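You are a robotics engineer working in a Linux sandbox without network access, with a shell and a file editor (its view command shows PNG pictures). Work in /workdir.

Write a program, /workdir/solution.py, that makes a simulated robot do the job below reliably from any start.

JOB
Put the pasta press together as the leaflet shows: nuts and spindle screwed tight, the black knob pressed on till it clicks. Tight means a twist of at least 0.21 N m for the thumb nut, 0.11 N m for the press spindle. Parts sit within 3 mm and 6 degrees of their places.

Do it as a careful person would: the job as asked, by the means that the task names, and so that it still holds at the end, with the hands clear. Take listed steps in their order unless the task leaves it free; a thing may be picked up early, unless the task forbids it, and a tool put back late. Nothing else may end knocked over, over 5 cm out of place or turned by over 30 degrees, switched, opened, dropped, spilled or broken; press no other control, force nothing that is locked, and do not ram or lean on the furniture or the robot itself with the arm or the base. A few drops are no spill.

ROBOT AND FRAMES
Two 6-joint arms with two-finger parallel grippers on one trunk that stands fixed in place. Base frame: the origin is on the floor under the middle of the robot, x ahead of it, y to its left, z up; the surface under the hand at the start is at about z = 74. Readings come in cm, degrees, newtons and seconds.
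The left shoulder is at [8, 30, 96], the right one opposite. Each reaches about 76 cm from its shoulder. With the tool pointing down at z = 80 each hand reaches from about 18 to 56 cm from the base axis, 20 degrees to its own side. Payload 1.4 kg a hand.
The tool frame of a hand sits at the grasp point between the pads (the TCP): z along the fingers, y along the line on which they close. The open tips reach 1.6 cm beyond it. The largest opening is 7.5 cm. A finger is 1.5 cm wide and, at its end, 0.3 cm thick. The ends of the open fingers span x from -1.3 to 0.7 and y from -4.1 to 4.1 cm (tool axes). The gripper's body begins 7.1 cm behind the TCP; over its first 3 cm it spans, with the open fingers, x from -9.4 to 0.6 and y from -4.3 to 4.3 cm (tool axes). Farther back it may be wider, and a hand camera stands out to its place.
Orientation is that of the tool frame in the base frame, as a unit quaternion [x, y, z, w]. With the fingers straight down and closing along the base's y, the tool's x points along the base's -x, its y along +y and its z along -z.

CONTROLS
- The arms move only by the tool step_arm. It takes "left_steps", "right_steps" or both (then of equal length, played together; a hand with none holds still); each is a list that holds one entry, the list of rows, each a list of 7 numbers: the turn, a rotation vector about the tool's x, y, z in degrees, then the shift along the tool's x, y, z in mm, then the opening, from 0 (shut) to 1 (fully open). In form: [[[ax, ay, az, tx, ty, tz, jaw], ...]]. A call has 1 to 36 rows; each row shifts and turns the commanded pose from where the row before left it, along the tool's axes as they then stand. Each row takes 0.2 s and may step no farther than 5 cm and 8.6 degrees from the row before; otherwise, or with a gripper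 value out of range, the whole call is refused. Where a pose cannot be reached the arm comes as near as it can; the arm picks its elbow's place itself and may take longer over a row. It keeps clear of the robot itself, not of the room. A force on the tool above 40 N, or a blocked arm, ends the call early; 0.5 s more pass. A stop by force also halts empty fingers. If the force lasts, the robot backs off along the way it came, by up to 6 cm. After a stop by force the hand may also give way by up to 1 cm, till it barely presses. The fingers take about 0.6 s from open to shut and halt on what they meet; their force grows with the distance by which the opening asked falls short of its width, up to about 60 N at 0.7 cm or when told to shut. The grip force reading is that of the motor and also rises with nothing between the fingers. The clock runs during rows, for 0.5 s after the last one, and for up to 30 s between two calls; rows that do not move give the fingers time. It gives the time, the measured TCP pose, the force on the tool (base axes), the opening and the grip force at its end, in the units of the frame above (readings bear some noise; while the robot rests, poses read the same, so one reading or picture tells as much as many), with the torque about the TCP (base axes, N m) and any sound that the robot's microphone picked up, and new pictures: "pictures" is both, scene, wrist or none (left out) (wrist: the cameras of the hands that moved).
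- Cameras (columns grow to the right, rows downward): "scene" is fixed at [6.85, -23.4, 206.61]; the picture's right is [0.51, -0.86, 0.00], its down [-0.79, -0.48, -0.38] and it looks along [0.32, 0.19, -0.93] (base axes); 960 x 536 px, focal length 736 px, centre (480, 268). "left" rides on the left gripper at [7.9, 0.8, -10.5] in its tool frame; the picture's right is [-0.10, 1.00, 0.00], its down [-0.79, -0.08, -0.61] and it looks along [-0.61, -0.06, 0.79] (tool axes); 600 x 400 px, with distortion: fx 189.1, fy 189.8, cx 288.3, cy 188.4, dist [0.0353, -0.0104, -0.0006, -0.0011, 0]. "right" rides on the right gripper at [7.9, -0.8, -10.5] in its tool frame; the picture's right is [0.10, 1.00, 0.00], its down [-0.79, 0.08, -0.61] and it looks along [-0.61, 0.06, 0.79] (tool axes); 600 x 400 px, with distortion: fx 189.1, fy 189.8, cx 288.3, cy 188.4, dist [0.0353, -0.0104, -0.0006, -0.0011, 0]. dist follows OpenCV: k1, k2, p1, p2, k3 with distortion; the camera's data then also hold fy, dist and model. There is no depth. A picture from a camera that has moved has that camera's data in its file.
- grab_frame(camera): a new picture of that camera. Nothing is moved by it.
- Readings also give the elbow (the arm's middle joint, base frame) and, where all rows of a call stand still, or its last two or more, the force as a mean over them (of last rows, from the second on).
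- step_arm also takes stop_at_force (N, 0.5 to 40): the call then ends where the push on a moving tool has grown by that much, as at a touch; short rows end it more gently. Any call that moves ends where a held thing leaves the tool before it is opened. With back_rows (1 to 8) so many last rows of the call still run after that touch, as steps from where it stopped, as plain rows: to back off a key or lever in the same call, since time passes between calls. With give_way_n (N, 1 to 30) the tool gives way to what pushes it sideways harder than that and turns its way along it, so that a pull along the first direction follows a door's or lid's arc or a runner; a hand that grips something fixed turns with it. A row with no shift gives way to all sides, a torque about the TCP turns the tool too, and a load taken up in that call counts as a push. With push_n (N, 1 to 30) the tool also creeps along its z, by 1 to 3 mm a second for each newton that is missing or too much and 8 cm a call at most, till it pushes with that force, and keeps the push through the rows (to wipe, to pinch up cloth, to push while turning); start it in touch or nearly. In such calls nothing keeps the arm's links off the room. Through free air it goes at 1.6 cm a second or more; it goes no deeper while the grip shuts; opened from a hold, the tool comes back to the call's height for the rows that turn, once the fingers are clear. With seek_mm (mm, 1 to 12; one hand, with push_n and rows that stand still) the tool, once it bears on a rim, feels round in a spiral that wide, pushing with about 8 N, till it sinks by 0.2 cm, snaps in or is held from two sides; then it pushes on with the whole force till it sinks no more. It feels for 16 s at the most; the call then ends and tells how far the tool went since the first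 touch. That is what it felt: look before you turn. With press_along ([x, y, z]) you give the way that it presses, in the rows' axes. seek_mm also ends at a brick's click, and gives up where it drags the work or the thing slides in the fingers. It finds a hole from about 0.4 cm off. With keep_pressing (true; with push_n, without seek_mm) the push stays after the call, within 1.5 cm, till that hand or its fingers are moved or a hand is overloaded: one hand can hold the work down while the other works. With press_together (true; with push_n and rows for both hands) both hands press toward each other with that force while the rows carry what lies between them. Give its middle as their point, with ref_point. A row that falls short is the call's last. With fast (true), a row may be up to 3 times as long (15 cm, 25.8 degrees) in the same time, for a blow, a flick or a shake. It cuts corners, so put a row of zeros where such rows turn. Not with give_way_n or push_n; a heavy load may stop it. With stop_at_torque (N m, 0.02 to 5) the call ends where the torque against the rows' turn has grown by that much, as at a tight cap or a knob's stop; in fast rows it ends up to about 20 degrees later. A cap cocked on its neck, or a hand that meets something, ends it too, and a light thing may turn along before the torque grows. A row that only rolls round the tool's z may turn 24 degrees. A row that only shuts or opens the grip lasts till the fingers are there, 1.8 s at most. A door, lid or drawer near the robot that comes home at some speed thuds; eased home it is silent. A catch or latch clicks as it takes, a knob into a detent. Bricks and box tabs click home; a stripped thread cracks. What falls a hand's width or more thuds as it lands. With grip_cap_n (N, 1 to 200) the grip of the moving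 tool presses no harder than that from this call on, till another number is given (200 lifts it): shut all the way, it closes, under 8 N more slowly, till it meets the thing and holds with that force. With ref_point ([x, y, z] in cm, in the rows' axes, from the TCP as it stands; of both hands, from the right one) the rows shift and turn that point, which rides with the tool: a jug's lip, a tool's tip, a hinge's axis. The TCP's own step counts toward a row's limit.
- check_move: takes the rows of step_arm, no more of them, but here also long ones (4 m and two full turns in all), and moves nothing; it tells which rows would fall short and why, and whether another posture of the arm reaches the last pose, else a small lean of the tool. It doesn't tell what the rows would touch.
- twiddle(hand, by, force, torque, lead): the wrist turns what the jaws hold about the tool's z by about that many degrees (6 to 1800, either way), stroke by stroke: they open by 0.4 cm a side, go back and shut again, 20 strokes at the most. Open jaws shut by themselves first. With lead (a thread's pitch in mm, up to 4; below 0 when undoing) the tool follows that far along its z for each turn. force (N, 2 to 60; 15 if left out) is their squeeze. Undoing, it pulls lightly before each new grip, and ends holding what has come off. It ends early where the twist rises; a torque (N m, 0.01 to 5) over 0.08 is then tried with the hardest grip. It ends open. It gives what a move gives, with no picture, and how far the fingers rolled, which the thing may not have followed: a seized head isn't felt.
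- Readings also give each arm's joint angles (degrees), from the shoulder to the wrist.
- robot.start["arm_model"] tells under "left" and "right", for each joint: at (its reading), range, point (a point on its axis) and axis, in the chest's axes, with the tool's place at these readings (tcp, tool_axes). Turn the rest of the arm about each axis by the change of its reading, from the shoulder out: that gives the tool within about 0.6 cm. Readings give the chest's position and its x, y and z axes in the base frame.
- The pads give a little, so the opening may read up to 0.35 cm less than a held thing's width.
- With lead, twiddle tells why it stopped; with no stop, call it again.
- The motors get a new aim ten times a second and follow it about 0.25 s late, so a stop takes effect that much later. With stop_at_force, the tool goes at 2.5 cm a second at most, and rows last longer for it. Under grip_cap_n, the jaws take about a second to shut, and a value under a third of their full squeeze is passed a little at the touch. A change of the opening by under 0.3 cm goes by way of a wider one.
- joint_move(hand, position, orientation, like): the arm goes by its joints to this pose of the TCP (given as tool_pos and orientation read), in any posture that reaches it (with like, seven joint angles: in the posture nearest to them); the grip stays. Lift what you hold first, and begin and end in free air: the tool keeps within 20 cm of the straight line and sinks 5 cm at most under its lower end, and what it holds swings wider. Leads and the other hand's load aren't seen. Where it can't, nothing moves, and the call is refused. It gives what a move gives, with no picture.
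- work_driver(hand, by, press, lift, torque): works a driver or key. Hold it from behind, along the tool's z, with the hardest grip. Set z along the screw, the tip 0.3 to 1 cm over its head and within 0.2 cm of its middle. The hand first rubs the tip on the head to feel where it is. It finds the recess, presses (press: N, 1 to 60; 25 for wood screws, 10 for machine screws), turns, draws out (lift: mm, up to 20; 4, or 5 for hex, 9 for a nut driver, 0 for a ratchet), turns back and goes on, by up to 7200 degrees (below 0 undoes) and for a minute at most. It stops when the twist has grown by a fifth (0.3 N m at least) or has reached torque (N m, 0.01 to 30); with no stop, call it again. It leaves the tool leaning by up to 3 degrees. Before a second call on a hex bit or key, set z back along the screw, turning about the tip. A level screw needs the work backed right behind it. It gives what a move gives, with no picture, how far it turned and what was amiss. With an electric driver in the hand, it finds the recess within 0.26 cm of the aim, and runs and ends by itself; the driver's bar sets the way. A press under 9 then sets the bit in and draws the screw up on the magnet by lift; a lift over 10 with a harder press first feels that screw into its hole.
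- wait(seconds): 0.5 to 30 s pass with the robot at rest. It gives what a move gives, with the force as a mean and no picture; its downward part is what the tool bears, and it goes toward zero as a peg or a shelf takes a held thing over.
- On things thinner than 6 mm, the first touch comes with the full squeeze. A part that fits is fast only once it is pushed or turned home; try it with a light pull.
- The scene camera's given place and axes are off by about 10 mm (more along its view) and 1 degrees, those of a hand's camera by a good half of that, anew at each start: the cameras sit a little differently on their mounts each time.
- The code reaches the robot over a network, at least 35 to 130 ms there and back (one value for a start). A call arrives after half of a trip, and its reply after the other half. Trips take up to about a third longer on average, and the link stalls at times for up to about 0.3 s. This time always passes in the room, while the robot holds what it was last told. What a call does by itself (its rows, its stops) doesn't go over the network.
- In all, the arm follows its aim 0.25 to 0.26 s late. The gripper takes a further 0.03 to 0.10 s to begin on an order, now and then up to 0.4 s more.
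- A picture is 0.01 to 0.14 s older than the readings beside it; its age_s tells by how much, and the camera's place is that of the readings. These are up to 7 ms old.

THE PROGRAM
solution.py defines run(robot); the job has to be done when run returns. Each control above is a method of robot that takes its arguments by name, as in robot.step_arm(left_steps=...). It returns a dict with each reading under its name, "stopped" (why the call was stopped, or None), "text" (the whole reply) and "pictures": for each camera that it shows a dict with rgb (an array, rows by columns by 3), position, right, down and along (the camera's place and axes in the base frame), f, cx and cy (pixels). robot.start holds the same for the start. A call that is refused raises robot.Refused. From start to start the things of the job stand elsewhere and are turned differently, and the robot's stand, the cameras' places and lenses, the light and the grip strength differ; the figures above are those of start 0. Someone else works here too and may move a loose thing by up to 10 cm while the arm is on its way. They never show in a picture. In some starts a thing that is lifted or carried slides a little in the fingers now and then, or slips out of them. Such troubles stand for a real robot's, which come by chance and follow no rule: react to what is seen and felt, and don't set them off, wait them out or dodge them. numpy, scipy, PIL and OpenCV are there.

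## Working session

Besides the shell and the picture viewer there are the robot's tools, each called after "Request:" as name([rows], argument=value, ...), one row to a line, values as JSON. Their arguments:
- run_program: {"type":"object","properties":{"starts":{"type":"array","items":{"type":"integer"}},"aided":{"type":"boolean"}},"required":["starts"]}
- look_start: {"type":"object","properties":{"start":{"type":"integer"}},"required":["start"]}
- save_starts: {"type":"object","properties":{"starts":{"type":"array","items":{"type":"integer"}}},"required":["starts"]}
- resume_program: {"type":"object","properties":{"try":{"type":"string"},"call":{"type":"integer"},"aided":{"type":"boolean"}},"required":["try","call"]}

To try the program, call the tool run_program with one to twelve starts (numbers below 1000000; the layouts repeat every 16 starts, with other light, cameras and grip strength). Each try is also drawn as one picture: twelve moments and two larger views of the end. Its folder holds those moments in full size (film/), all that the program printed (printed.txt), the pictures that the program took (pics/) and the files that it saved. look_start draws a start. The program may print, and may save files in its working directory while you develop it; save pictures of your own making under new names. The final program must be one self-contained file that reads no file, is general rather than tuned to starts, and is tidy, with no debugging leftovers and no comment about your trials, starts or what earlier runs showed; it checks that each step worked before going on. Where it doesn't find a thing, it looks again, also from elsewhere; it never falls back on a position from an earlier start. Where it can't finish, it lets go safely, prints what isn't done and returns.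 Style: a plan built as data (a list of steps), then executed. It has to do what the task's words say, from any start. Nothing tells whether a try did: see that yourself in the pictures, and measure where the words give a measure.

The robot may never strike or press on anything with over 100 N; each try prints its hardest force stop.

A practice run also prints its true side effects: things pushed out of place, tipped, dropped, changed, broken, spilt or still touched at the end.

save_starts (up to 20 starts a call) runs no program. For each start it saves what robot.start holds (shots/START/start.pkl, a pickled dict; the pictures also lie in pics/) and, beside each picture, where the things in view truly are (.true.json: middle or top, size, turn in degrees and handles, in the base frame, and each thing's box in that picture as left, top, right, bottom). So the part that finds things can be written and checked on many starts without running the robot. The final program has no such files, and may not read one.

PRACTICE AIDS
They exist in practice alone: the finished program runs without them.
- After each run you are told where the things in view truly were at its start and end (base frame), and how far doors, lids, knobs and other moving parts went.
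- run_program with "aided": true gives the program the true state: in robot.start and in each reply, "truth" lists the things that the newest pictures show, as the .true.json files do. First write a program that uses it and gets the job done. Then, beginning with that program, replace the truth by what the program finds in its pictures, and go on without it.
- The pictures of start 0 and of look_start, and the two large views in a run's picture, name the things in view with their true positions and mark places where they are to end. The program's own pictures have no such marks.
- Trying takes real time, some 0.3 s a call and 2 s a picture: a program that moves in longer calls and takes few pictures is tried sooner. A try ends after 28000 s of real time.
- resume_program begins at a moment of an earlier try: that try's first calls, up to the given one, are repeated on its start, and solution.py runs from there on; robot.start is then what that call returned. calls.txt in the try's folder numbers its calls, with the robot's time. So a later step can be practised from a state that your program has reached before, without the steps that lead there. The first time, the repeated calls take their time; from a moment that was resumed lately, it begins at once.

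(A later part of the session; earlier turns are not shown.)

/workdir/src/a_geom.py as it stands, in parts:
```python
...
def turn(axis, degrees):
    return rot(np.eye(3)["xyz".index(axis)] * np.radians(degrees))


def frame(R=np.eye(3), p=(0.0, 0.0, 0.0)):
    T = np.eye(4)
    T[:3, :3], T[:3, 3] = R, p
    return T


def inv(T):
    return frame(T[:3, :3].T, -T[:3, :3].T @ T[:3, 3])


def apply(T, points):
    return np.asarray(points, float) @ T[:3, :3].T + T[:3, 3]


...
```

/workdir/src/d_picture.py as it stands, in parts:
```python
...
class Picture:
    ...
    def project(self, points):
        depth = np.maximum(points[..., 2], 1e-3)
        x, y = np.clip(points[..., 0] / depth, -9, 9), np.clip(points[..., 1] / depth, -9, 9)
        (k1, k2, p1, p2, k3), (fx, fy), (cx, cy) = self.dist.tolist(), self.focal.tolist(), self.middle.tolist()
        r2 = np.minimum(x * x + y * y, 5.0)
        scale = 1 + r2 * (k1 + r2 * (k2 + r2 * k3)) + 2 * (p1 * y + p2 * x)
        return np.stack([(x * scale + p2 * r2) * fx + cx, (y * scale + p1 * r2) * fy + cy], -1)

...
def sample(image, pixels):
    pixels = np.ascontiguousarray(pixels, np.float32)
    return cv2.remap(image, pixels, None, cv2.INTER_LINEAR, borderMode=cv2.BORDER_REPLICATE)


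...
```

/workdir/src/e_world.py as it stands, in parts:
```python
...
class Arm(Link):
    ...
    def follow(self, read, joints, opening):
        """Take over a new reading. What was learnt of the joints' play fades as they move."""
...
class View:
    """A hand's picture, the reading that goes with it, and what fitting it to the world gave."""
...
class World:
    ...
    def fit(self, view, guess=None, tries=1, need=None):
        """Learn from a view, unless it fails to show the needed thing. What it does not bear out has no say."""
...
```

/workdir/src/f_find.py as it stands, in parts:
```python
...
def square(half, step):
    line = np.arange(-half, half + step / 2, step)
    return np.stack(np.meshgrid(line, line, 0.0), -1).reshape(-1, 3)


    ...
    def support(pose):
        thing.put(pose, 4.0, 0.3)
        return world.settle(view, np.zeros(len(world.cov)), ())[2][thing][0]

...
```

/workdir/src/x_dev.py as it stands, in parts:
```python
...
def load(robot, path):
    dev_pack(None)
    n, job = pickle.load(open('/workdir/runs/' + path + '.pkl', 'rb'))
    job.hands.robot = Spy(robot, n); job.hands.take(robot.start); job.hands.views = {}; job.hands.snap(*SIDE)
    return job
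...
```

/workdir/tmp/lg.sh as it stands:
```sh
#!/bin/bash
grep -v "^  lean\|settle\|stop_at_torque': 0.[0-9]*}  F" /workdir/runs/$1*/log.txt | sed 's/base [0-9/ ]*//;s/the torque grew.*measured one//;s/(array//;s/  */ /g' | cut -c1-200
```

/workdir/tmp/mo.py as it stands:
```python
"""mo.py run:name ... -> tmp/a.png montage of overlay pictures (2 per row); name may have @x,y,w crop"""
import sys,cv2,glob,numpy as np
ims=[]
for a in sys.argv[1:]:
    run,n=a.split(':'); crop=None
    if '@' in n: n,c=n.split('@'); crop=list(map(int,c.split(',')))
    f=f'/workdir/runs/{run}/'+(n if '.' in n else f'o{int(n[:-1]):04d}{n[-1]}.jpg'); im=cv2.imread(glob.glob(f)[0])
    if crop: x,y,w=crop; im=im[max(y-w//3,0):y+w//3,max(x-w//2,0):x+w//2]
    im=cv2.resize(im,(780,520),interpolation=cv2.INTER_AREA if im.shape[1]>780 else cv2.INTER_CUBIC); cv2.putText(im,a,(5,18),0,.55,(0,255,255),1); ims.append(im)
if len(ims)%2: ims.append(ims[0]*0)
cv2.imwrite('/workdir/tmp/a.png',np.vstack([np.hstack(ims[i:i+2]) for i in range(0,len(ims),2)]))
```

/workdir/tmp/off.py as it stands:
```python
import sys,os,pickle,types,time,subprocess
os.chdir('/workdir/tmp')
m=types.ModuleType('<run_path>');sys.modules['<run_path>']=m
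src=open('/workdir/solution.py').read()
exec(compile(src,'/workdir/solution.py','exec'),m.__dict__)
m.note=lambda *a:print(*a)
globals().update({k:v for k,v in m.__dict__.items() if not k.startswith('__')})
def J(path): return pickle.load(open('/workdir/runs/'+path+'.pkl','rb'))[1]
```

View /workdir/tmp/a.png

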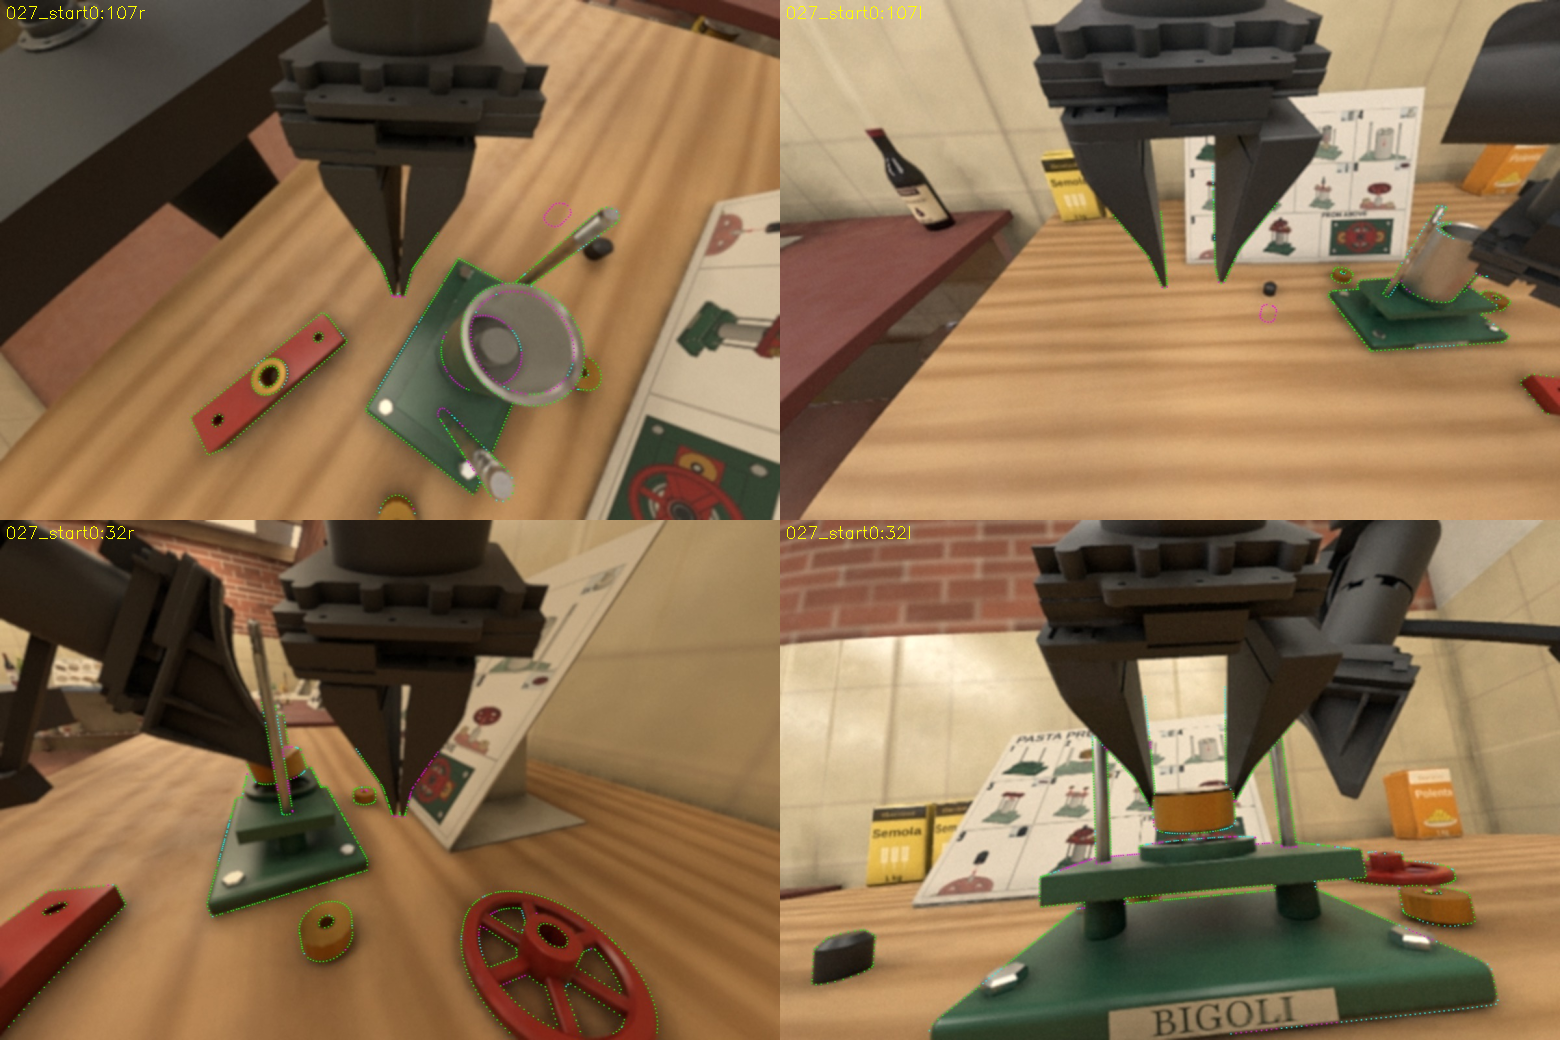

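```bash
cd /workdir && tmp/lg.sh 027_start1/ | sed -n 12,75p | sed 's/np.int64//g'; cat tmp/tr.py
```

```text
import pickle,sys,glob
d=sorted(glob.glob('/workdir/runs/'+sys.argv[1]+'*'))[0]
f=open(d+'/calls.pkl','rb');last=None
while True:
    try: n,kw,r=pickle.load(f)
    except EOFError: break
    if 'pictures' not in kw: continue
    s=[(t['name'][-6:],t['centre'],t['tilt'],t['yaw'],t['foot_top_z']) for t in r.get('truth',[]) if any(k in t['name'] for k in sys.argv[2:]) and t['centre'][2]>78]
    if s!=last: print(n,*s)
    last=sgrep: /workdir/runs/027_start1/*/log.txt: No such file or directory
```

```bash
cd /workdir && tmp/lg.sh 027_start13 | sed -n '/== 1/,$p' | sed 's/np.int64//g' | grep -v "enter" | head -90
```

```text
== 1 lay the die in the base
 #14 look die [-2.95 15.11 0. ] [0. 0.] 6/11 26/30 true [-2.9 15. 0. ] 0 -90.0
 #17 look die [-2.96 15.11 0. ] [-0. -0.] 38/50 33/38 true [-2.9 15. 0. ] 0 -90.0
 #20 look die [-2.96 15.13 0. ] [-0. 0.] 38/45 0/0 true [-2.9 15. 0. ] 0 -90.0
 find knob True [15.78 20.63 0. ] (0.37, [0.1, 0.09], ((20), (20)))
 grip 3.71 left 50 -4.48 0
 #24 look die [-3.03 15.13 -0. ] [-0. 0.] 57/90 true [-2.9 15. 0. ] 0 -90.0
 #26 look die [-3.07 15.16 -0. ] [-0. 0.] 56/81 true [-2.9 15. 0. ] 0 -90.0
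 #28 look die [-3.08 15.19 -0. ] [-0. 0.] 50/73 true [-2.9 15. 0. ] 0 -90.0
 pick error [ 0.2 0.04 -0.11 1. -0.65 -0.39]
 #31 look die [-3.18 15.08 2.63] [ 4.5 -0.4] 61/73 true [-3.1 15. 2.8] 0 -90.0
 #35 look die [-0.29 0.06 7.61] [-13.4 -0.6] 31/37 45/78 true [-0.5 0.1 7.1] 14 -86.0
 SLID? ((57), (62))
 #39 look die [0.51 0.18 6.17] [-5.4 -0.1] 31/38 57/62 true [-0.1 0.2 5.9] 11 -86.0
 #41 look die [-0.39 -0.04 6.53] [-10.7 0.1] 24/37 50/79 true [-0.6 0. 6. ] 15 -86.0
 #44 look die [-0.02 0.01 6.56] [-10.6 -0.4] 19/36 41/60 true [-0.3 0. 6.1] 14 -86.0
 SLID? ((35), (40))
 #46 look die [ 0.31 -0.07 5.64] [-12.7 -0. ] 21/26 35/40 true [-0.3 -0.1 5. ] 14 -86.0
 SLID? ((25), (39))
 #48 look die [ 0.35 -0.02 5.45] [-9.1 0.3] 15/25 25/39 true [-0.2 0. 4.9] 12 -86.0
 #52 look die [-0.05 0.04 4.97] [ 0.2 -0.6] 17/30 8/45 true [-0.1 0. 5. ] 0 -86.0
SAVED s2 call 52 t 138.1
== 2 stand the barrel over the die
 grip 3.09 left 55 4.34 0
 #57 look barrel [-1.35 33.14 0. ] [-0. -0.] 161/211 true [-1.4 33. 0. ] 0 -77.0
 #59 look barrel [-1.38 33.12 -0. ] [-0. -0.] 157/189 true [-1.4 33. 0. ] 0 -77.0
 #61 look barrel [-1.39 33.11 -0. ] [-0. -0.] 175/187 true [-1.4 33. 0. ] 0 -77.0
 #63 look barrel [-1.4 33.11 -0. ] [-0. -0.] 173/185 true [-1.4 33. 0. ] 0 -77.0
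 pick error [ 0.01 0.18 -0.13 0.14 0.18 0.24]
 #67 look barrel [-1.63 33.15 2.79] [ 0.9 -0.3] 154/183 true [-1.6 33. 2.7] 0 -77.0
 #71 look barrel [0.14 0.08 8.62] [-1.2 -0.3] 65/74 153/184 true [0. 0.1 8.6] 1 -82.0
 #75 look barrel [-0.09 0.05 7.34] [0.1 0.1] 68/71 148/184 true [-0.1 0.1 7.4] 0 -83.0
 #78 look barrel [0.02 0.08 7.54] [ 0.2 -0.2] 67/72 155/185 true [0. 0.1 7.5] 0 -82.0
 #80 look barrel [0.02 0.07 7.34] [-0.1 -0.1] 67/72 143/181 true [0. 0.1 7.4] 0 -82.0
 #82 look barrel [-0.08 0.11 6.22] [ 0.5 -0.2] 61/68 149/185 true [0. 0.1 6.2] 0 -82.0
 #84 look barrel [0.08 0.07 5.67] [ 0. -0.1] 65/72 145/181 true [0.1 0.1 5.7] 0 -82.0
 #88 look barrel [0.06 0.09 5.68] [ 0.3 -0. ] 52/62 143/180 true [0. 0.1 5.7] 0 -82.0
SAVED s3 call 88 t 225.1
== 3 put the piston in the barrel
 grip 3.41 left 35 -29.14 0
 #93 look piston [-11.13 11.56 -0. ] [-0. -0.] 96/99 true [-11.2 11.6 0. ] 0 -80.0
 #95 look piston [-11.13 11.55 -0. ] [-0. -0.] 102/102 true [-11.2 11.6 0. ] 0 -80.0
 #97 look piston [-11.14 11.55 -0. ] [-0. -0.] 102/108 true [-11.2 11.6 0. ] 0 -80.0
 #99 look piston [-11.17 11.54 -0. ] [-0. -0.] 111/112 true [-11.2 11.6 0. ] 0 -80.0
 pick error [-0. 0.07 -0.13 -0.22 0.03 0.39]
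 #103 look piston [-11.2 11.64 2.97] [ 0.8 -0.5] 84/87 true [-11.3 11.7 3. ] 0 -80.0
 #105 {} stopped in row 10 (left hand): the held thing left the tool; the commanded pose is now the measured one F [0.8, -1.2, 1.3] M [-0.01, -0.02, -0.05] op 0.0
TROUBLE the piston slipped out of the fingers
 #108 look piston [0. 0. 7.] [0. 0.] 0/0 0/22 true [-17.8 3.2 0. ] 0 -13.0
 grip 3.67 left 35 -29.01 0
 #112 look piston [-0.65 0.6 14.64] [ 3.2 -1.2] 9/101 true [-17.8 3.2 0. ] 0 -13.0
TROUBLE the piston is not seen where it was
 #115 look piston [-0. 0. 7.] [-0. 0.] 0/0 0/39 true [-17.8 3.2 0. ] 0 -13.0
 grip 3.63 left 35 -34.17 0
 #119 look piston [-0.25 0.41 13.81] [-10.9 4.2] 4/56 true [-17.8 3.2 0. ] 0 -13.0
TROUBLE the piston is not seen where it was
 #121 look piston [-0. -0. 7.] [-0. 0.] 0/0 0/33 true [-17.8 3.2 0. ] 0 -13.0
 #125 look piston [ 0. 0. 14.5] [ 0. -0.] 0/0 0/0 true [-17.8 3.2 0. ] 0 -13.0
 #128 look piston [ 0. 0. 14.5] [ 0. -0.] 0/0 0/0 true [-17.8 3.2 0. ] 0 -13.0
 #131 look piston [ 0. 0. 14.5] [ 0. -0.] 0/0 0/0 true [-17.8 3.2 0. ] 0 -13.0
 find piston True [-17.81 3.19 0. ] (0.63, [0.33, 0.27], ((13), (14)))
 grip 3.37 left 35 -45.66 0
 #135 look piston [-17.78 3.17 0. ] [-0. -0.] 93/94 true [-17.8 3.2 0. ] 0 -13.0
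 #137 look piston [-17.79 3.15 -0. ] [-0. -0.] 102/103 true [-17.8 3.2 0. ] 0 -13.0
 #139 look piston [-17.8 3.14 -0. ] [-0. -0.] 102/107 true [-17.8 3.2 0. ] 0 -13.0
 #141 look piston [-17.82 3.14 -0. ] [-0. 0.] 110/113 true [-17.8 3.2 0. ] 0 -13.0
 pick error [ 0.32 0.09 -0.11 -0.13 -0.62 -0.91]
 #145 look piston [-17.86 3.08 3.12] [ 0.8 -0.9] 85/89 true [-17.8 3.2 3.1] 0 -13.0
 SLID? ((40), (88))
 #149 look piston [-0.22 -0.22 15.73] [-1.6 0. ] 46/56 40/88 true [-0.3 -0.2 15.6] 2 32.0
 SLID? ((46), (98))
 #153 look piston [ 0.06 0.1 14.31] [0.4 0.9] 56/58 46/98 true [ 0.1 0.1 14.2] 0 32.0
 SLID? ((42), (89))
 #157 look piston [ 0. 0.05 14.56] [-0. 0.3] 52/57 42/89 true [ 0. 0. 14.5] 1 32.0
 SLID? ((7), (63))
 #159 look piston [ 0.04 0.01 13.43] [-2.2 -3.9] 28/29 7/63 true [ 0. 0. 13.4] 1 33.0
 SLID? ((19), (29))
 #161 look piston [-0.08 -0.05 10.29] [0.9 3.4] 8/12 19/29 true [ 0. 0.1 10.8] 3 31.0
 #169 look piston [ 0. -0. 7.] [0. 0.] 0/0 0/37 true [0. 0.1 7. ] 0 26.0
TROUBLE the piston does not rest in its place
 #171 look piston [-0. 0. 7.] [ 0. -0.] 0/0 0/28 true [0. 0.1 7. ] 0 26.0
 #175 look piston [-0. 0. 14.] [ 0. -0.] 0/0 0/0 true [0. 0.1 7. ] 0 26.0
 #178 look piston [-0. 0. 14.] [ 0. -0.] 0/0 0/0 true [0. 0.1 7. ] 0 26.0
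 #181 look piston [-0. 0. 14.] [ 0. -0.] 0/0 0/0 true [0. 0.1 7. ] 0 26.0
 find piston False [ 25.76 -17.13 0. ] (0.63, [0.33, 0.27], ((13), (14)))
 #184 look piston [ 25.76 -17.13 0. ] [0. 0.] 0/0 0/0 true [0. 0.1 7. ] 0 26.0
 #187 look piston [ 25.76 -17.13 0. ] [0. 0.] 0/0 0/0 true [0. 0.1 7. ] 0 26.0
 #190 look piston [ 25.76 -17.13 0. ] [0. 0.] 0/0 0/0 true [0. 0.1 7. ] 0 26.0
 #193 look piston [ 25.76 -17.13 0. ] [0. 0.] 0/0 0/0 true [0. 0.1 7. ] 0 26.0
 find piston False [ 25.4 -15.55 0. ] (0.63, [0.33, 0.27], ((13), (14)))
```

```bash
cd /workdir && cat > tmp/lg.sh <<'EOF'
#!/bin/bash
d=/workdir/runs/$1; [ -d $d ] || d=$(ls -d /workdir/runs/$1* | head -1)
grep -v "^  lean\|settle\|stop_at_torque': 0.[0-9]*}  F" $d/log.txt | sed 's/ base [0-9/ ]*/ /;s/the torque grew.*measured one//;s/(array//;s/np.int64//g;s/  */ /g' | uniq | cut -c1-200
EOF
tmp/lg.sh 027_start1 | sed -n 12,75p
```

```text
== 1 lay the die in the base
 grip 3.71 left 50 -46.87 0
 #13 look die [-15.29 4.71 0. ] [0. 0.] 69/90 true [-15.3 4.7 0. ] 0 -82.0
 #15 look die [-15.32 4.69 0. ] [0. 0.] 58/81 true [-15.3 4.7 0. ] 0 -82.0
 #17 look die [-15.32 4.7 0. ] [0. 0.] 57/84 true [-15.3 4.7 0. ] 0 -82.0
 #19 look die [-15.32 4.69 0. ] [0. 0.] 54/78 true [-15.3 4.7 0. ] 0 -82.0
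 pick error [-0.14 -0.28 0.08 -0.85 0.17 -0.16]
 #23 look die [-15.22 4.5 2.92] [ 2.8 -1.8] 59/70 true [-15.1 4.5 3.1] 0 -82.0
 #27 look die [-0.04 0.02 7.79] [-13. -0.6] 35/45 44/76 true [-0.3 0. 7.1] 14 -36.0
 SLID? ((65), (73))
 #31 look die [0.24 0.22 6.35] [-5.8 -0.2] 36/44 65/73 true [-0.1 0.2 5.9] 11 -35.0
 #33 look die [-0.13 0.05 6.53] [-11.4 -0.2] 33/41 49/77 true [-0.4 0.1 5.8] 15 -36.0
 #36 look die [-0.04 0.02 6.47] [-10.6 -0.5] 33/42 44/76 true [-0.2 0. 5.8] 13 -36.0
 enter [0.2 0.06 5.59] [0.7, -0.9, -1.5]
 SLID? ((38), (47))
 #38 look die [ 0.12 -0.15 5.68] [-11.9 0.4] 25/33 38/47 true [-0.2 -0.1 4.9] 13 -36.0
 enter [ 0.12 -0.15 5.68] [-0.1, -1.0, -1.7]
 SLID? ((24), (44))
 #39 look die [-0.01 -0.12 5.53] [-9.5 0.6] 22/32 24/44 true [-0.2 -0.1 4.9] 13 -36.0
 SLID? ((66), (74))
 #43 look die [0.38 0.21 6.49] [-8.6 -0.3] 36/44 66/74 true [-0.1 0.2 5.9] 13 -36.0
 #45 look die [-0.2 0.09 6.58] [-11. 0.1] 34/43 53/78 true [-0.4 0.1 5.9] 15 -36.0
 #49 look die [-0.04 0.03 6.37] [-10.5 -0.2] 34/45 46/76 true [-0.2 0. 5.7] 14 -36.0
 enter [0.13 0.24 5.47] [-0.3, 0.4, -1.3]
 SLID? ((29), (42))
 #51 look die [0.02 0.03 5.49] [-4.4 -0.4] 21/30 29/42 true [-0.3 0. 4.8] 13 -36.0
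 enter [0.02 0.03 5.49] [-0.7, 1.0, -1.3]
 #53 look die [0.21 0.08 5.54] [-13.9 1. ] 18/32 20/23 true [0. 0.1 4.6] 19 -36.0
 #57 look die [ 0.1 -0.02 5.04] [-1.8 0.1] 7/34 32/44 true [0.2 0. 4.7] 12 -36.0
SAVED s2 call 57 t 170.0
== 2 stand the barrel over the die
 grip 3.38 left 55 -53.99 0
 #62 look barrel [-10.23 32.78 0. ] [-0. -0.] 163/198 true [-10.3 32.7 0. ] 0 -124.0
 #64 look barrel [-10.25 32.81 0. ] [-0. -0.] 146/165 true [-10.3 32.7 0. ] 0 -124.0
 #66 look barrel [-10.28 32.85 0. ] [ 0. -0.] 158/173 true [-10.3 32.7 0. ] 0 -124.0
 #68 look barrel [-10.29 32.84 0. ] [ 0. -0.] 154/175 true [-10.3 32.7 0. ] 0 -124.0
 pick error [-0.21 -0.31 0.02 0.73 -0.34 0.16]
 #72 look barrel [-10.49 32.85 3.03] [-0.3 0.4] 144/171 true [-10.4 32.6 3. ] 0 -125.0
 #76 look barrel [0.41 0.03 8.62] [ 0.3 -0.8] 73/89 153/169 true [0.4 0. 8.6] 1 -72.0
 #79 look barrel [-0.04 0.06 7.36] [ 0.2 -0. ] 77/82 140/169 true [-0.1 0.1 7.4] 0 -72.0
 #83 look barrel [-0.07 0.03 7.39] [ 0.2 -0.3] 75/85 140/168 true [-0.1 0. 7.4] 0 -72.0
 enter [ 0.18 -0.07 6.43] [0.0, -0.2, -3.3]
 #85 look barrel [ 0.11 -0.11 6.38] [-0.4 0.1] 65/83 141/168 true [ 0. -0.1 6.4] 1 -72.0
 enter [ 0.11 -0.11 6.38] [1.0, -1.1, -3.4]
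 #87 look barrel [ 0.27 -0.08 5.78] [-0.8 0.3] 77/85 129/153 true [ 0.2 -0.1 5.8] 1 -72.0
 #91 look barrel [ 0.29 -0.02 5.7 ] [-0.7 -0.1] 81/98 144/164 true [0.2 0. 5.7] 1 -72.0
 #95 look barrel [ 0.27 -0.01 5.66] [-1.1 -0.2] 137/165 34/50 true [0.2 0. 5.7] 1 -72.0
TROUBLE the barrel does not rest in its place
 #96 look barrel [0.26 0. 5.67] [-1. -0.2] 134/162 40/57 true [0.2 0. 5.7] 1 -72.0
SAVED s3 call 96 t 265.8
== 3 put the piston in the barrel
 grip 4.32 left 40 -11.71 0
 #100 look piston [-1.34 26.37 0. ] [ 0. -0.] 103/105 true [-1.4 26.4 0. ] 0 -98.0
 #102 look piston [-1.34 26.4 0. ] [ 0. -0.] 106/108 true [-1.4 26.4 0. ] 0 -98.0
 #104 look piston [-1.33 26.44 0. ] [ 0. -0.] 83/90 true [-1.4 26.4 0. ] 0 -98.0
 #106 look piston [-1.33 26.45 0. ] [ 0. -0.] 88/92 true [-1.4 26.4 0. ] 0 -98.0
 pick error [-0.03 -0.32 -0.14 -0.1 1.35 -0.48]
 #109 look piston [-1.52 26.58 2.7 ] [ 1.7 -0.5] 73/74 true [-1.5 26.5 2.7] 0 -98.0
 #113 look piston [ 0.29 0.06 15.84] [-2. 1.1] 45/51 26/31 true [ 0.2 0.1 15.7] 2 -87.0
 #115 look piston [ 0.09 0.09 14.77] [-0.2 -0.5] 40/51 34/40 true [ 0. 0.1 14.7] 1 -86.0
 #119 look piston [-0.02 0.08 14.38] [-0.5 -0.3] 27/36 19/24 true [-0.1 0.1 14.3] 1 -87.0
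 enter [ 0.2 0.04 13.67] [-3.3, 3.0, -1.4]
 SLID? ((31), (44))
 #121 look piston [-0.25 -0.36 13.85] [6.7 4.7] 16/22 31/44 true [ 0.1 -0.1 13.6] 1 -86.0
```

```bash
cd /workdir && python tmp/mo.py 027_start1:49r@470,430,500 027_start1:49l@620,450,500 027_start1:53r@470,430,500 027_start1:53l@620,450,500 027_start1:57r@470,430,500 027_start1:57l@620,500,500; grep -n "die" old/i_job.py | head -20; for r in 016_start0 016_start5 015_start3 027_start10; do echo $r; tmp/lg.sh $r | grep "look die" | tail -5; done
```

```text
5:GRIPS = {"die": Grip(1.8, 4.6, 2.0), "barrel": Grip(7.3, 5.6, 8.5), "piston": Grip(3.6, 2.2, 4.2), "yoke": Grip(1.4, 3.6, 2.2),
8:PLAN = [Step("die", "left", 0, 6.0, 5.35, 4.95, 10), Step("barrel", "left", 0, 6.95, 5.65, 5.65), Step("piston", "left", 0, 14.15, 10.8, 6.95),
11:NAMES = ["base", "leaflet", "yoke", "wheel", "die", "piston", "barrel", "spindle", "stand", "knob", "left nut", "right nut"]
87:            pick, place = best(thing.pose, lean, wide, 4), best(frame(p=spot(step, step.stop)), lean + step.tip, narrow, step.entry - step.stop + 2.5, [0] if thing.kind in ("die", "barrel", "piston") else None)
016_start0
 #36 look die [ 0.04 -0.01 6.62] [-10.4 -0.1] 21/34 25/50 true [-0.1 0. 6.1] 11 -26.0
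 #38 look die [-0.05 -0.06 5.4 ] [-10.3 1. ] 10/20 15/18 true [-0.2 0. 4.9] 11 -25.0
 #40 look die [0.07 0.03 5.38] [-10.3 0.2] 11/19 6/11 true [-0.1 0.1 4.8] 11 -25.0
 #43 look die [0.01 0. 4.98] [0. 0.] 7/15 34/45 true [0. 0. 5.] 0 -27.0
 #46 look die [ 0.01 -0.02 4.98] [0. 0.] 7/23 14/20 true [0. 0. 5.] 0 -27.0
016_start5
 #35 look die [ 0.01 -0.11 5.53] [-9.8 0.8] 19/35 20/42 true [-0.2 -0.1 5. ] 12 -62.0
 #39 look die [-0.06 0.03 5.26] [-8.3 0.3] 15/26 30/34 true [-0.2 0. 4.8] 9 -62.0
 #41 look die [ 0.21 -0.05 5.37] [-10.6 0.4] 18/29 7/8 true [0. 0. 4.8] 10 -62.0
 #44 look die [ 0. -0.08 4.98] [-0. -0.] 9/19 37/41 true [ 0. -0.1 5. ] 0 -58.0
 #47 look die [ 0. -0.09 4.98] [-0. -0.] 13/32 14/20 true [ 0. -0.1 5. ] 0 -58.0
015_start3
027_start10
 #57 look die [-0.12 -0. 6.58] [-11.3 0. ] 20/45 34/46 true [-0.3 0. 6.1] 18 -94.0
 #61 look die [-0.02 0.04 6.52] [-10.9 0.4] 19/41 50/78 true [-0.2 0. 6. ] 16 -94.0
 #63 look die [-0.05 0.01 5.37] [-9.6 -0.1] 7/31 19/38 true [-0.2 0. 4.9] 15 -94.0
 #65 look die [ 0.58 -0.16 5.49] [-4.8 -0.1] 23/33 26/36 true [-0.1 -0.1 4.9] 16 -94.0
 #69 look die [-0. 0.05 4.9 ] [1.4 0.1] 14/35 33/46 true [0. 0.1 5. ] 0 -94.0grep: /workdir/runs/015_start3/log.txt: No such file or directory
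```

View /workdir/tmp/a.png

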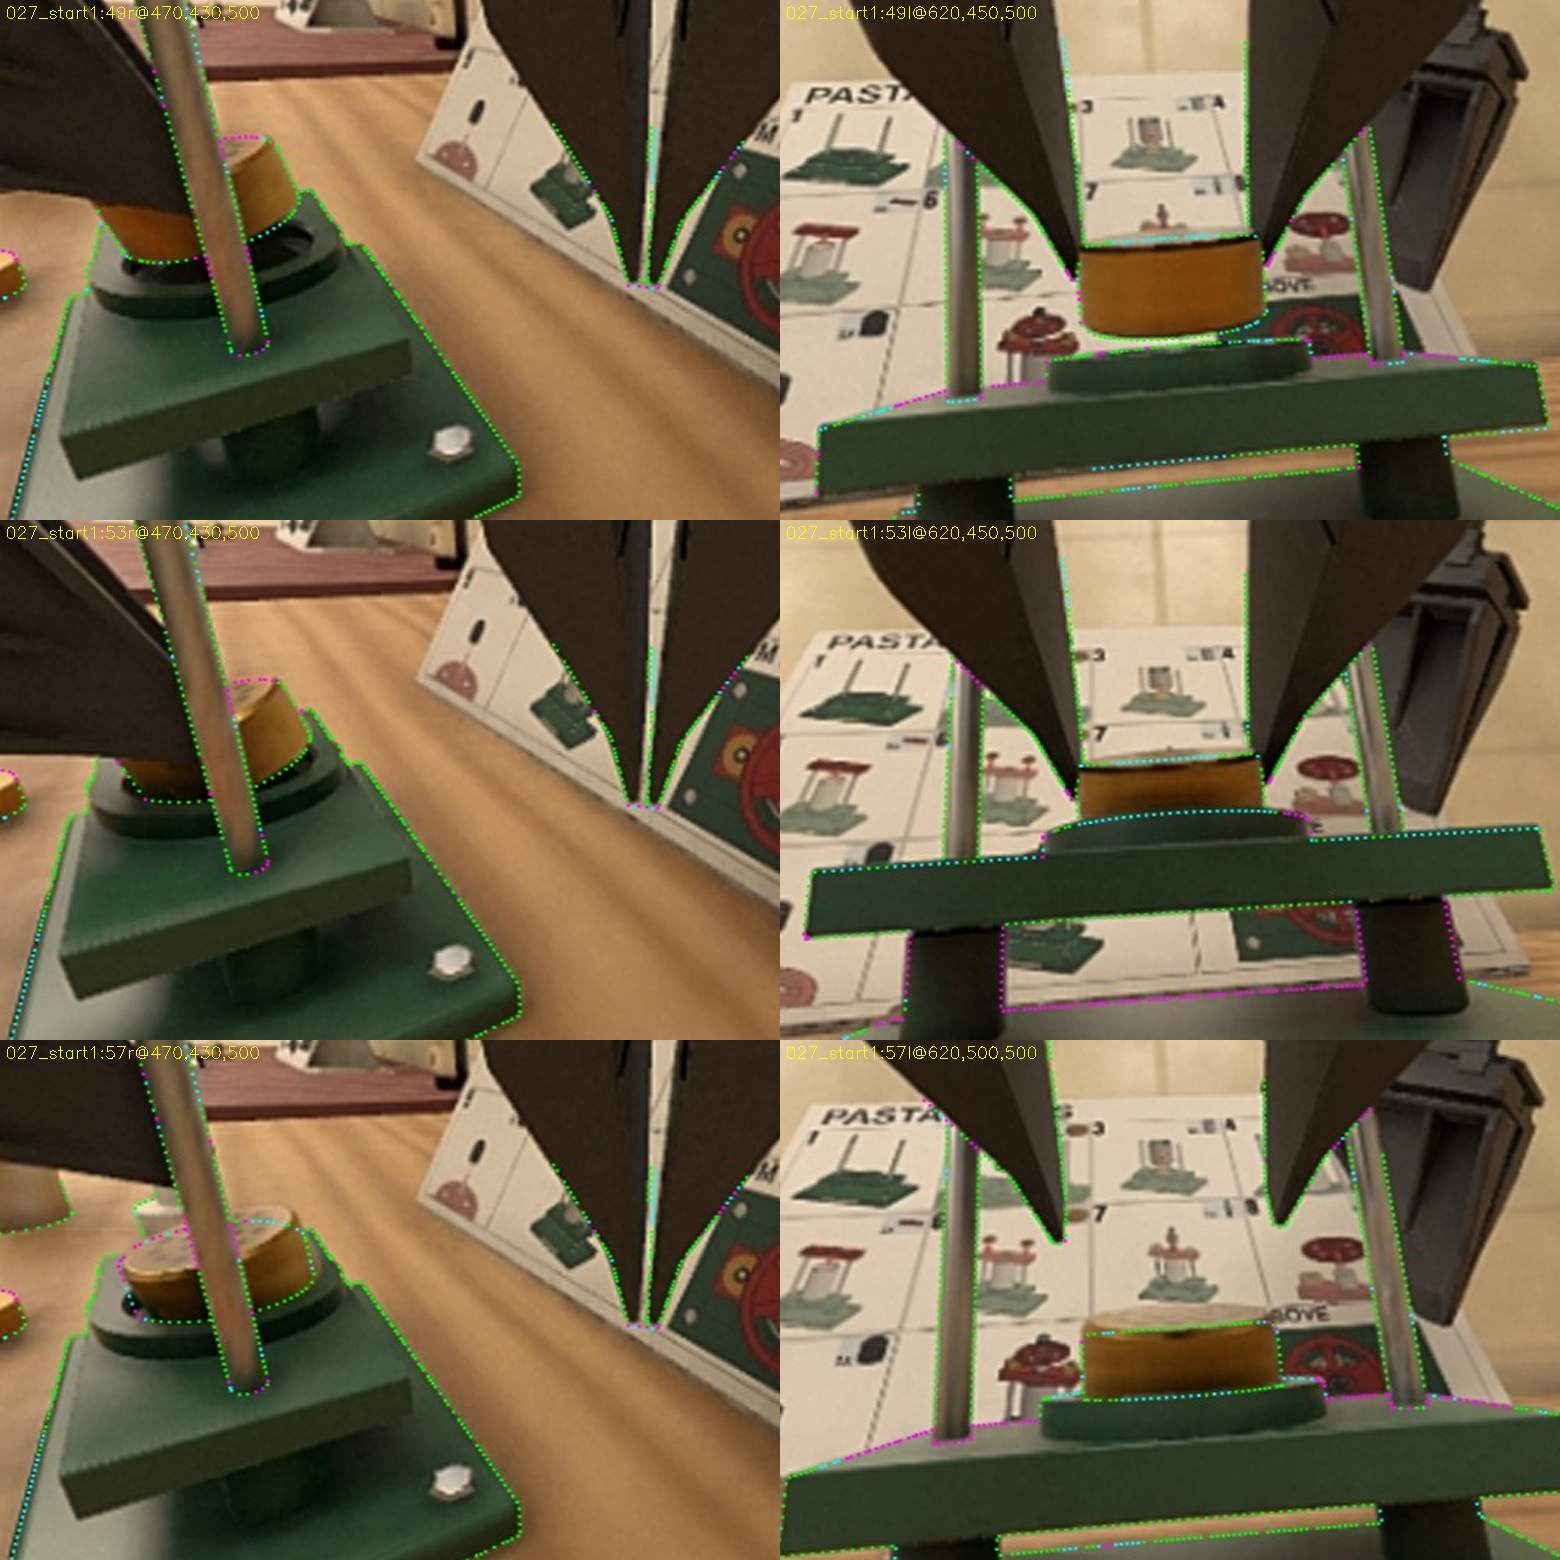

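```bash
cd /workdir && ls runs/027_start0/pics | head -30 | tr '\n' ' '; head -20 runs/027_start0/calls.txt | cut -c1-150; for s in 1 10; do tmp/lg.sh 027_start$s | grep -B1 "piston does not rest"; done
```

```text
000_left.json 000_left.png 000_right.json 000_right.png 000_scene.json 000_scene.png 003_left.json 003_left.png 003_right.json 003_right.png 007_left.json 007_left.png 007_right.json 007_right.png 011_left.json 011_left.png 011_right.json 011_right.png 016_left.json 016_left.png 019_left.json 019_left.png 021_left.json 021_left.png 025_left.json 025_left.png 030_left.json 030_left.png 036_left.json 036_left.png 1 1.8 s step_arm
2 3.3 s step_arm
3 4.5 s step_arm
4 6.2 s step_arm
5 7.9 s step_arm
6 9.0 s step_arm
7 10.5 s step_arm
8 11.9 s step_arm
9 13.3 s step_arm
10 43.2 s step_arm
11 46.4 s step_arm
12 47.5 s step_arm
13 48.4 s step_arm
14 50.3 s step_arm
15 51.2 s step_arm
16 53.2 s step_arm
17 54.0 s step_arm
18 59.2 s step_arm
19 60.0 s step_arm
20 64.8 s step_arm
 #148 look piston [-0. 0. 7.] [0. 0.] 1/33 0/0 true [ 0. -0.1 6.9] 8 -86.0
TROUBLE the piston does not rest in its place
 #141 look piston [-0. 0. 7.] [ 0. -0.] 3/35 0/0 true [ 0.1 -0.1 7. ] 0 -69.0
TROUBLE the piston does not rest in its place
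```

```bash
cd /workdir && python tmp/mo.py 027_start1:148r@780,520,420 027_start10:141r@780,520,420 027_start13:169r@780,520,420 027_start13:108r@780,520,420 027_start0:44r@780,520,420 027_start0:107r@780,520,420
```

```text
(no output)
```

View /workdir/tmp/a.png

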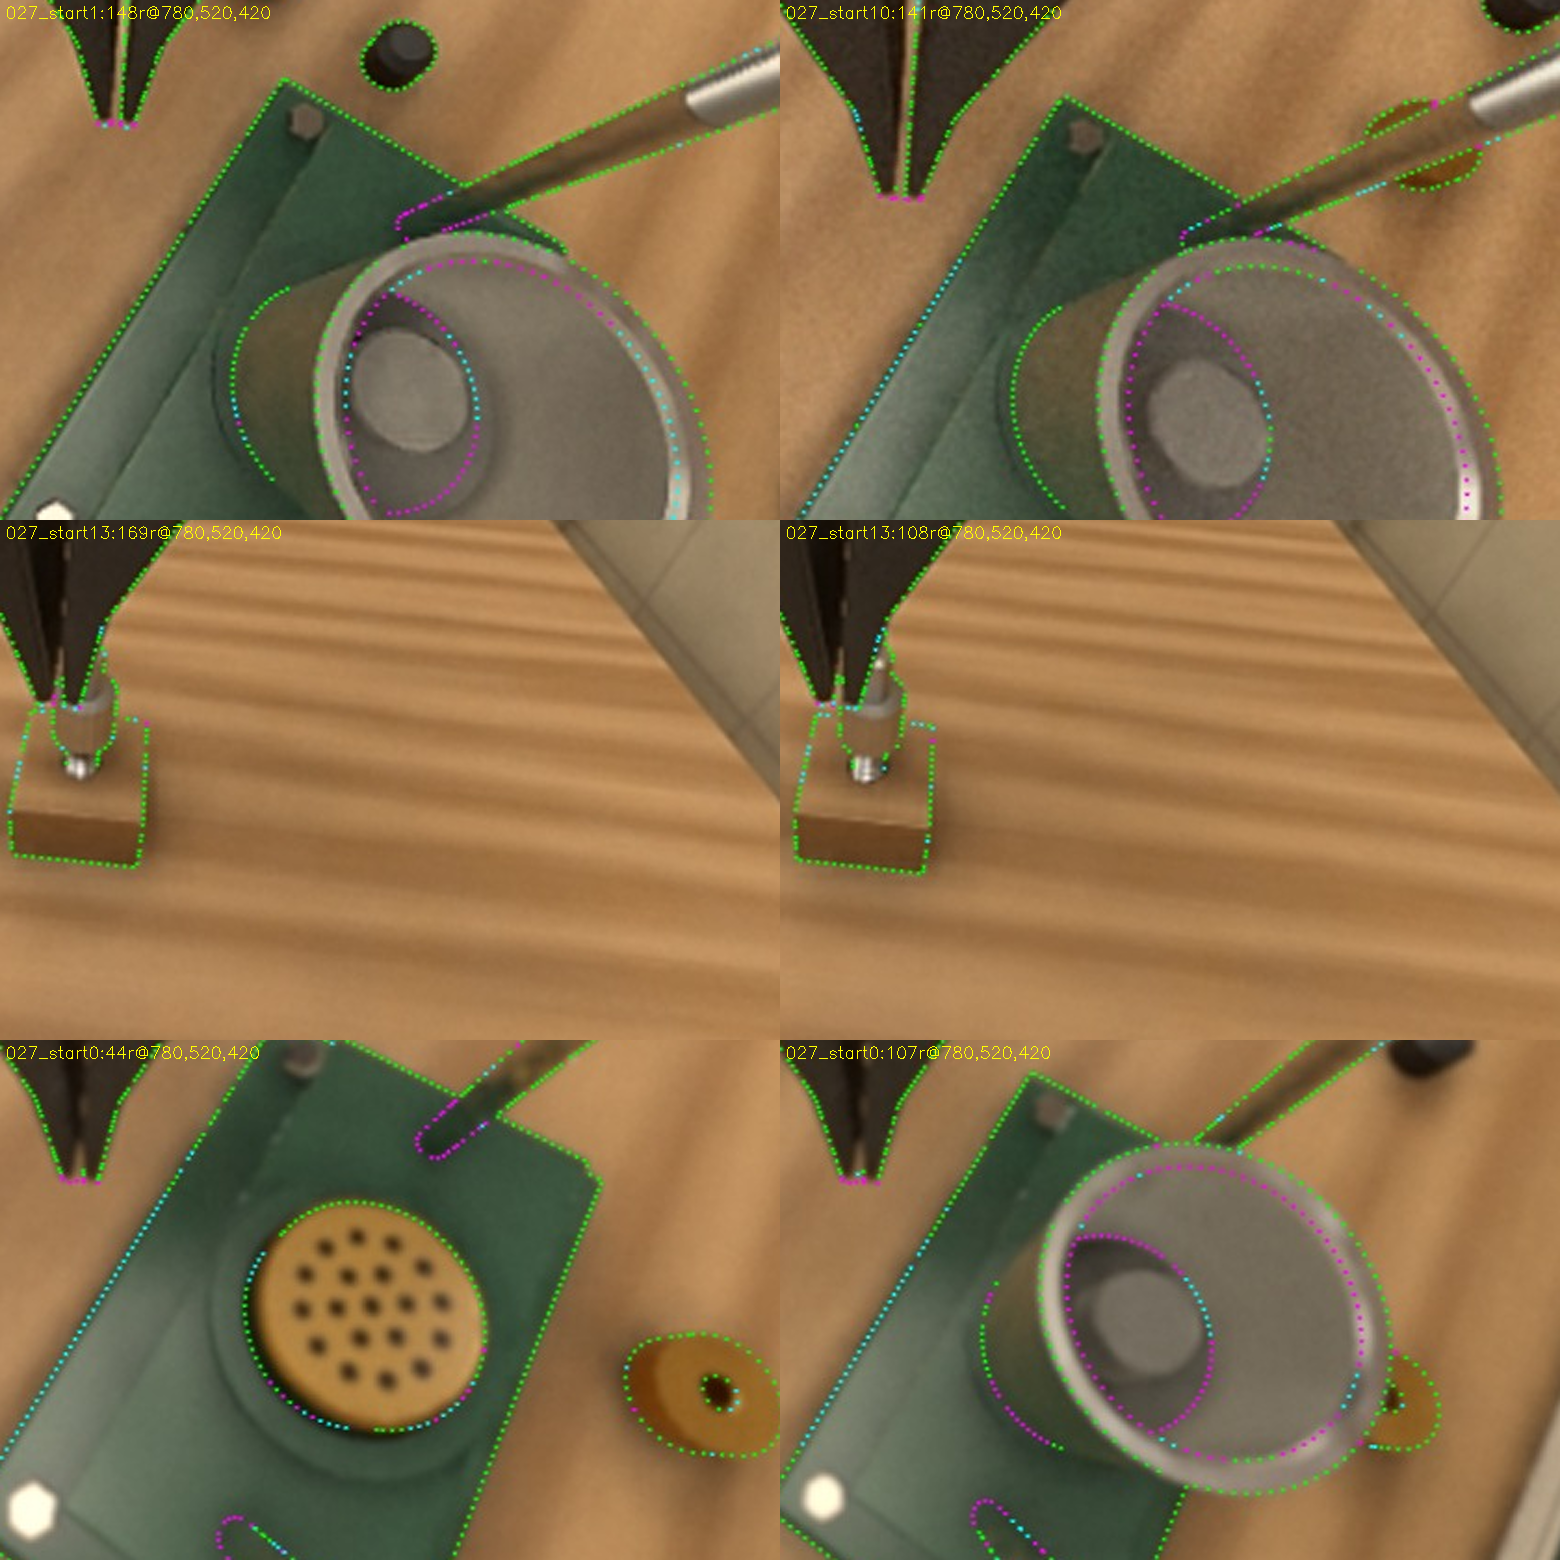

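```bash
cd /workdir && cat >> tmp/off.py <<'EOF'
import json,glob
def calls(run):
    f=open(f'/workdir/runs/{run}/calls.pkl','rb'); out={}
    while True:
        try: n,kw,r=pickle.load(f)
        except EOFError: return out
        out[n]=(kw,r)
def view_at(w,run,n,hand,C=None):
    C=C or calls(run); ns=[k for k,(kw,r) in C.items() if 'pictures' in kw and hand+'_steps' in kw]
    files=sorted(glob.glob(f'/workdir/runs/{run}/pics/*_{hand}.png'),key=lambda f:int(os.path.basename(f).split('_')[0]))
    f=files[len(files)-len(ns)+ns.index(n)]; d=json.load(open(f[:-3]+'json')); d['rgb']=cv2.imread(f)[...,::-1]; r=C[n][1]
    for h,arm in w.arms.items():
        arm.follow(frame(Rotation.from_quat(r[h+'_orientation']).as_matrix(),r[h+'_tool_pos']),np.delete(r[h+'_joint angles'],2),r[h+'_opening'])
    return View(w.arms[hand],d)
EOF
cat runs/027_start0/pics/003_left.json; ls runs/027_start0/pics | wc -l
cat > tmp/t12.py <<'EOF'
exec(open('/workdir/tmp/off.py').read())
for run,n,h in (('027_start0',107,'right'),('027_start0',109,'right'),('027_start1',148,'right'),('027_start10',141,'right'),('027_start13',169,'left'),('027_start13',171,'left'),('027_start13',108,'left'),('027_start13',115,'left'),('027_start13',121,'left')):
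    w=J(run+'/failed').world; v=view_at(w,run,n,h); w.fit(v)
    ring=np.array([turn('z',a)[:,0] for a in range(0,360,15)])
    def col(r): return sample(v.picture.rgb, v.picture.project(apply(inv(v.camera), square(0.2,0.05)[:,None]+r*ring+[0,0,11.17])))
    a,b=col(0.9),col(1.3); c=np.median(np.log(a.sum(2)/b.sum(2)),1); k=c.argmax()
    print(run,n,c.max().round(3),square(.2,.05)[k],a[k].mean(0),b[k].mean(0), np.log(a[k,:,0]/a[k,:,2]).mean().round(2),v.support[w.things['barrel']])
EOF
export OMP_NUM_THREADS=1; python tmp/t12.py
```

```text
{"position": [24.34, 22.31, 106.55], "right": [0.3028, 0.953, 0.0051], "down": [0.7545, -0.2431, 0.6096], "along": [0.5822, -0.1807, -0.7927], "f": 189.1, "cx": 288.3, "cy": 188.4, "fy": 189.8, "dist": [0.0353, -0.0104, -0.0006, -0.0011, 0], "model": "radial", "age_s": 0.021}276
027_start0 107 0.376 [-0.05 -0.05  0.  ] [113.21 105.24  91.67] [81.69 75.4  64.32] 0.21 (np.int64(106), np.int64(194))
027_start0 109 0.385 [-0.05  0.05  0.  ] [113.13 105.33  91.14] [85.61 79.01 66.82] 0.22 (np.int64(122), np.int64(207))
027_start1 148 0.383 [-0.1   0.05  0.  ] [122.67 113.34  98.55] [83.78 77.75 66.96] 0.22 (np.int64(121), np.int64(199))
027_start10 141 0.355 [ 0.05 -0.2   0.  ] [122.23 111.98  98.37] [87.93 79.36 67.62] 0.22 (np.int64(127), np.int64(200))
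027_start13 169 0.418 [-0.    0.15  0.  ] [119.07 110.97 100.24] [85.93 79.13 69.22] 0.17 (np.int64(149), np.int64(233))
027_start13 171 0.377 [-0.   0.1  0. ] [113.05 105.21  94.92] [84.67 77.55 67.54] 0.17 (np.int64(133), np.int64(202))
027_start13 108 -0.003 [ 0.2 -0.2  0. ] [75.35 55.64 27.87] [77.86 57.65 28.94] 1.01 (np.int64(138), np.int64(195))
027_start13 115 0.012 [ 0.2 -0.1  0. ] [78.68 58.58 30.43] [79.03 58.8  30.38] 0.96 (np.int64(167), np.int64(228))
027_start13 121 0.004 [0.2  0.15 0.  ] [75.09 55.7  29.86] [75.95 56.13 29.49] 0.94 (np.int64(145), np.int64(192))
```

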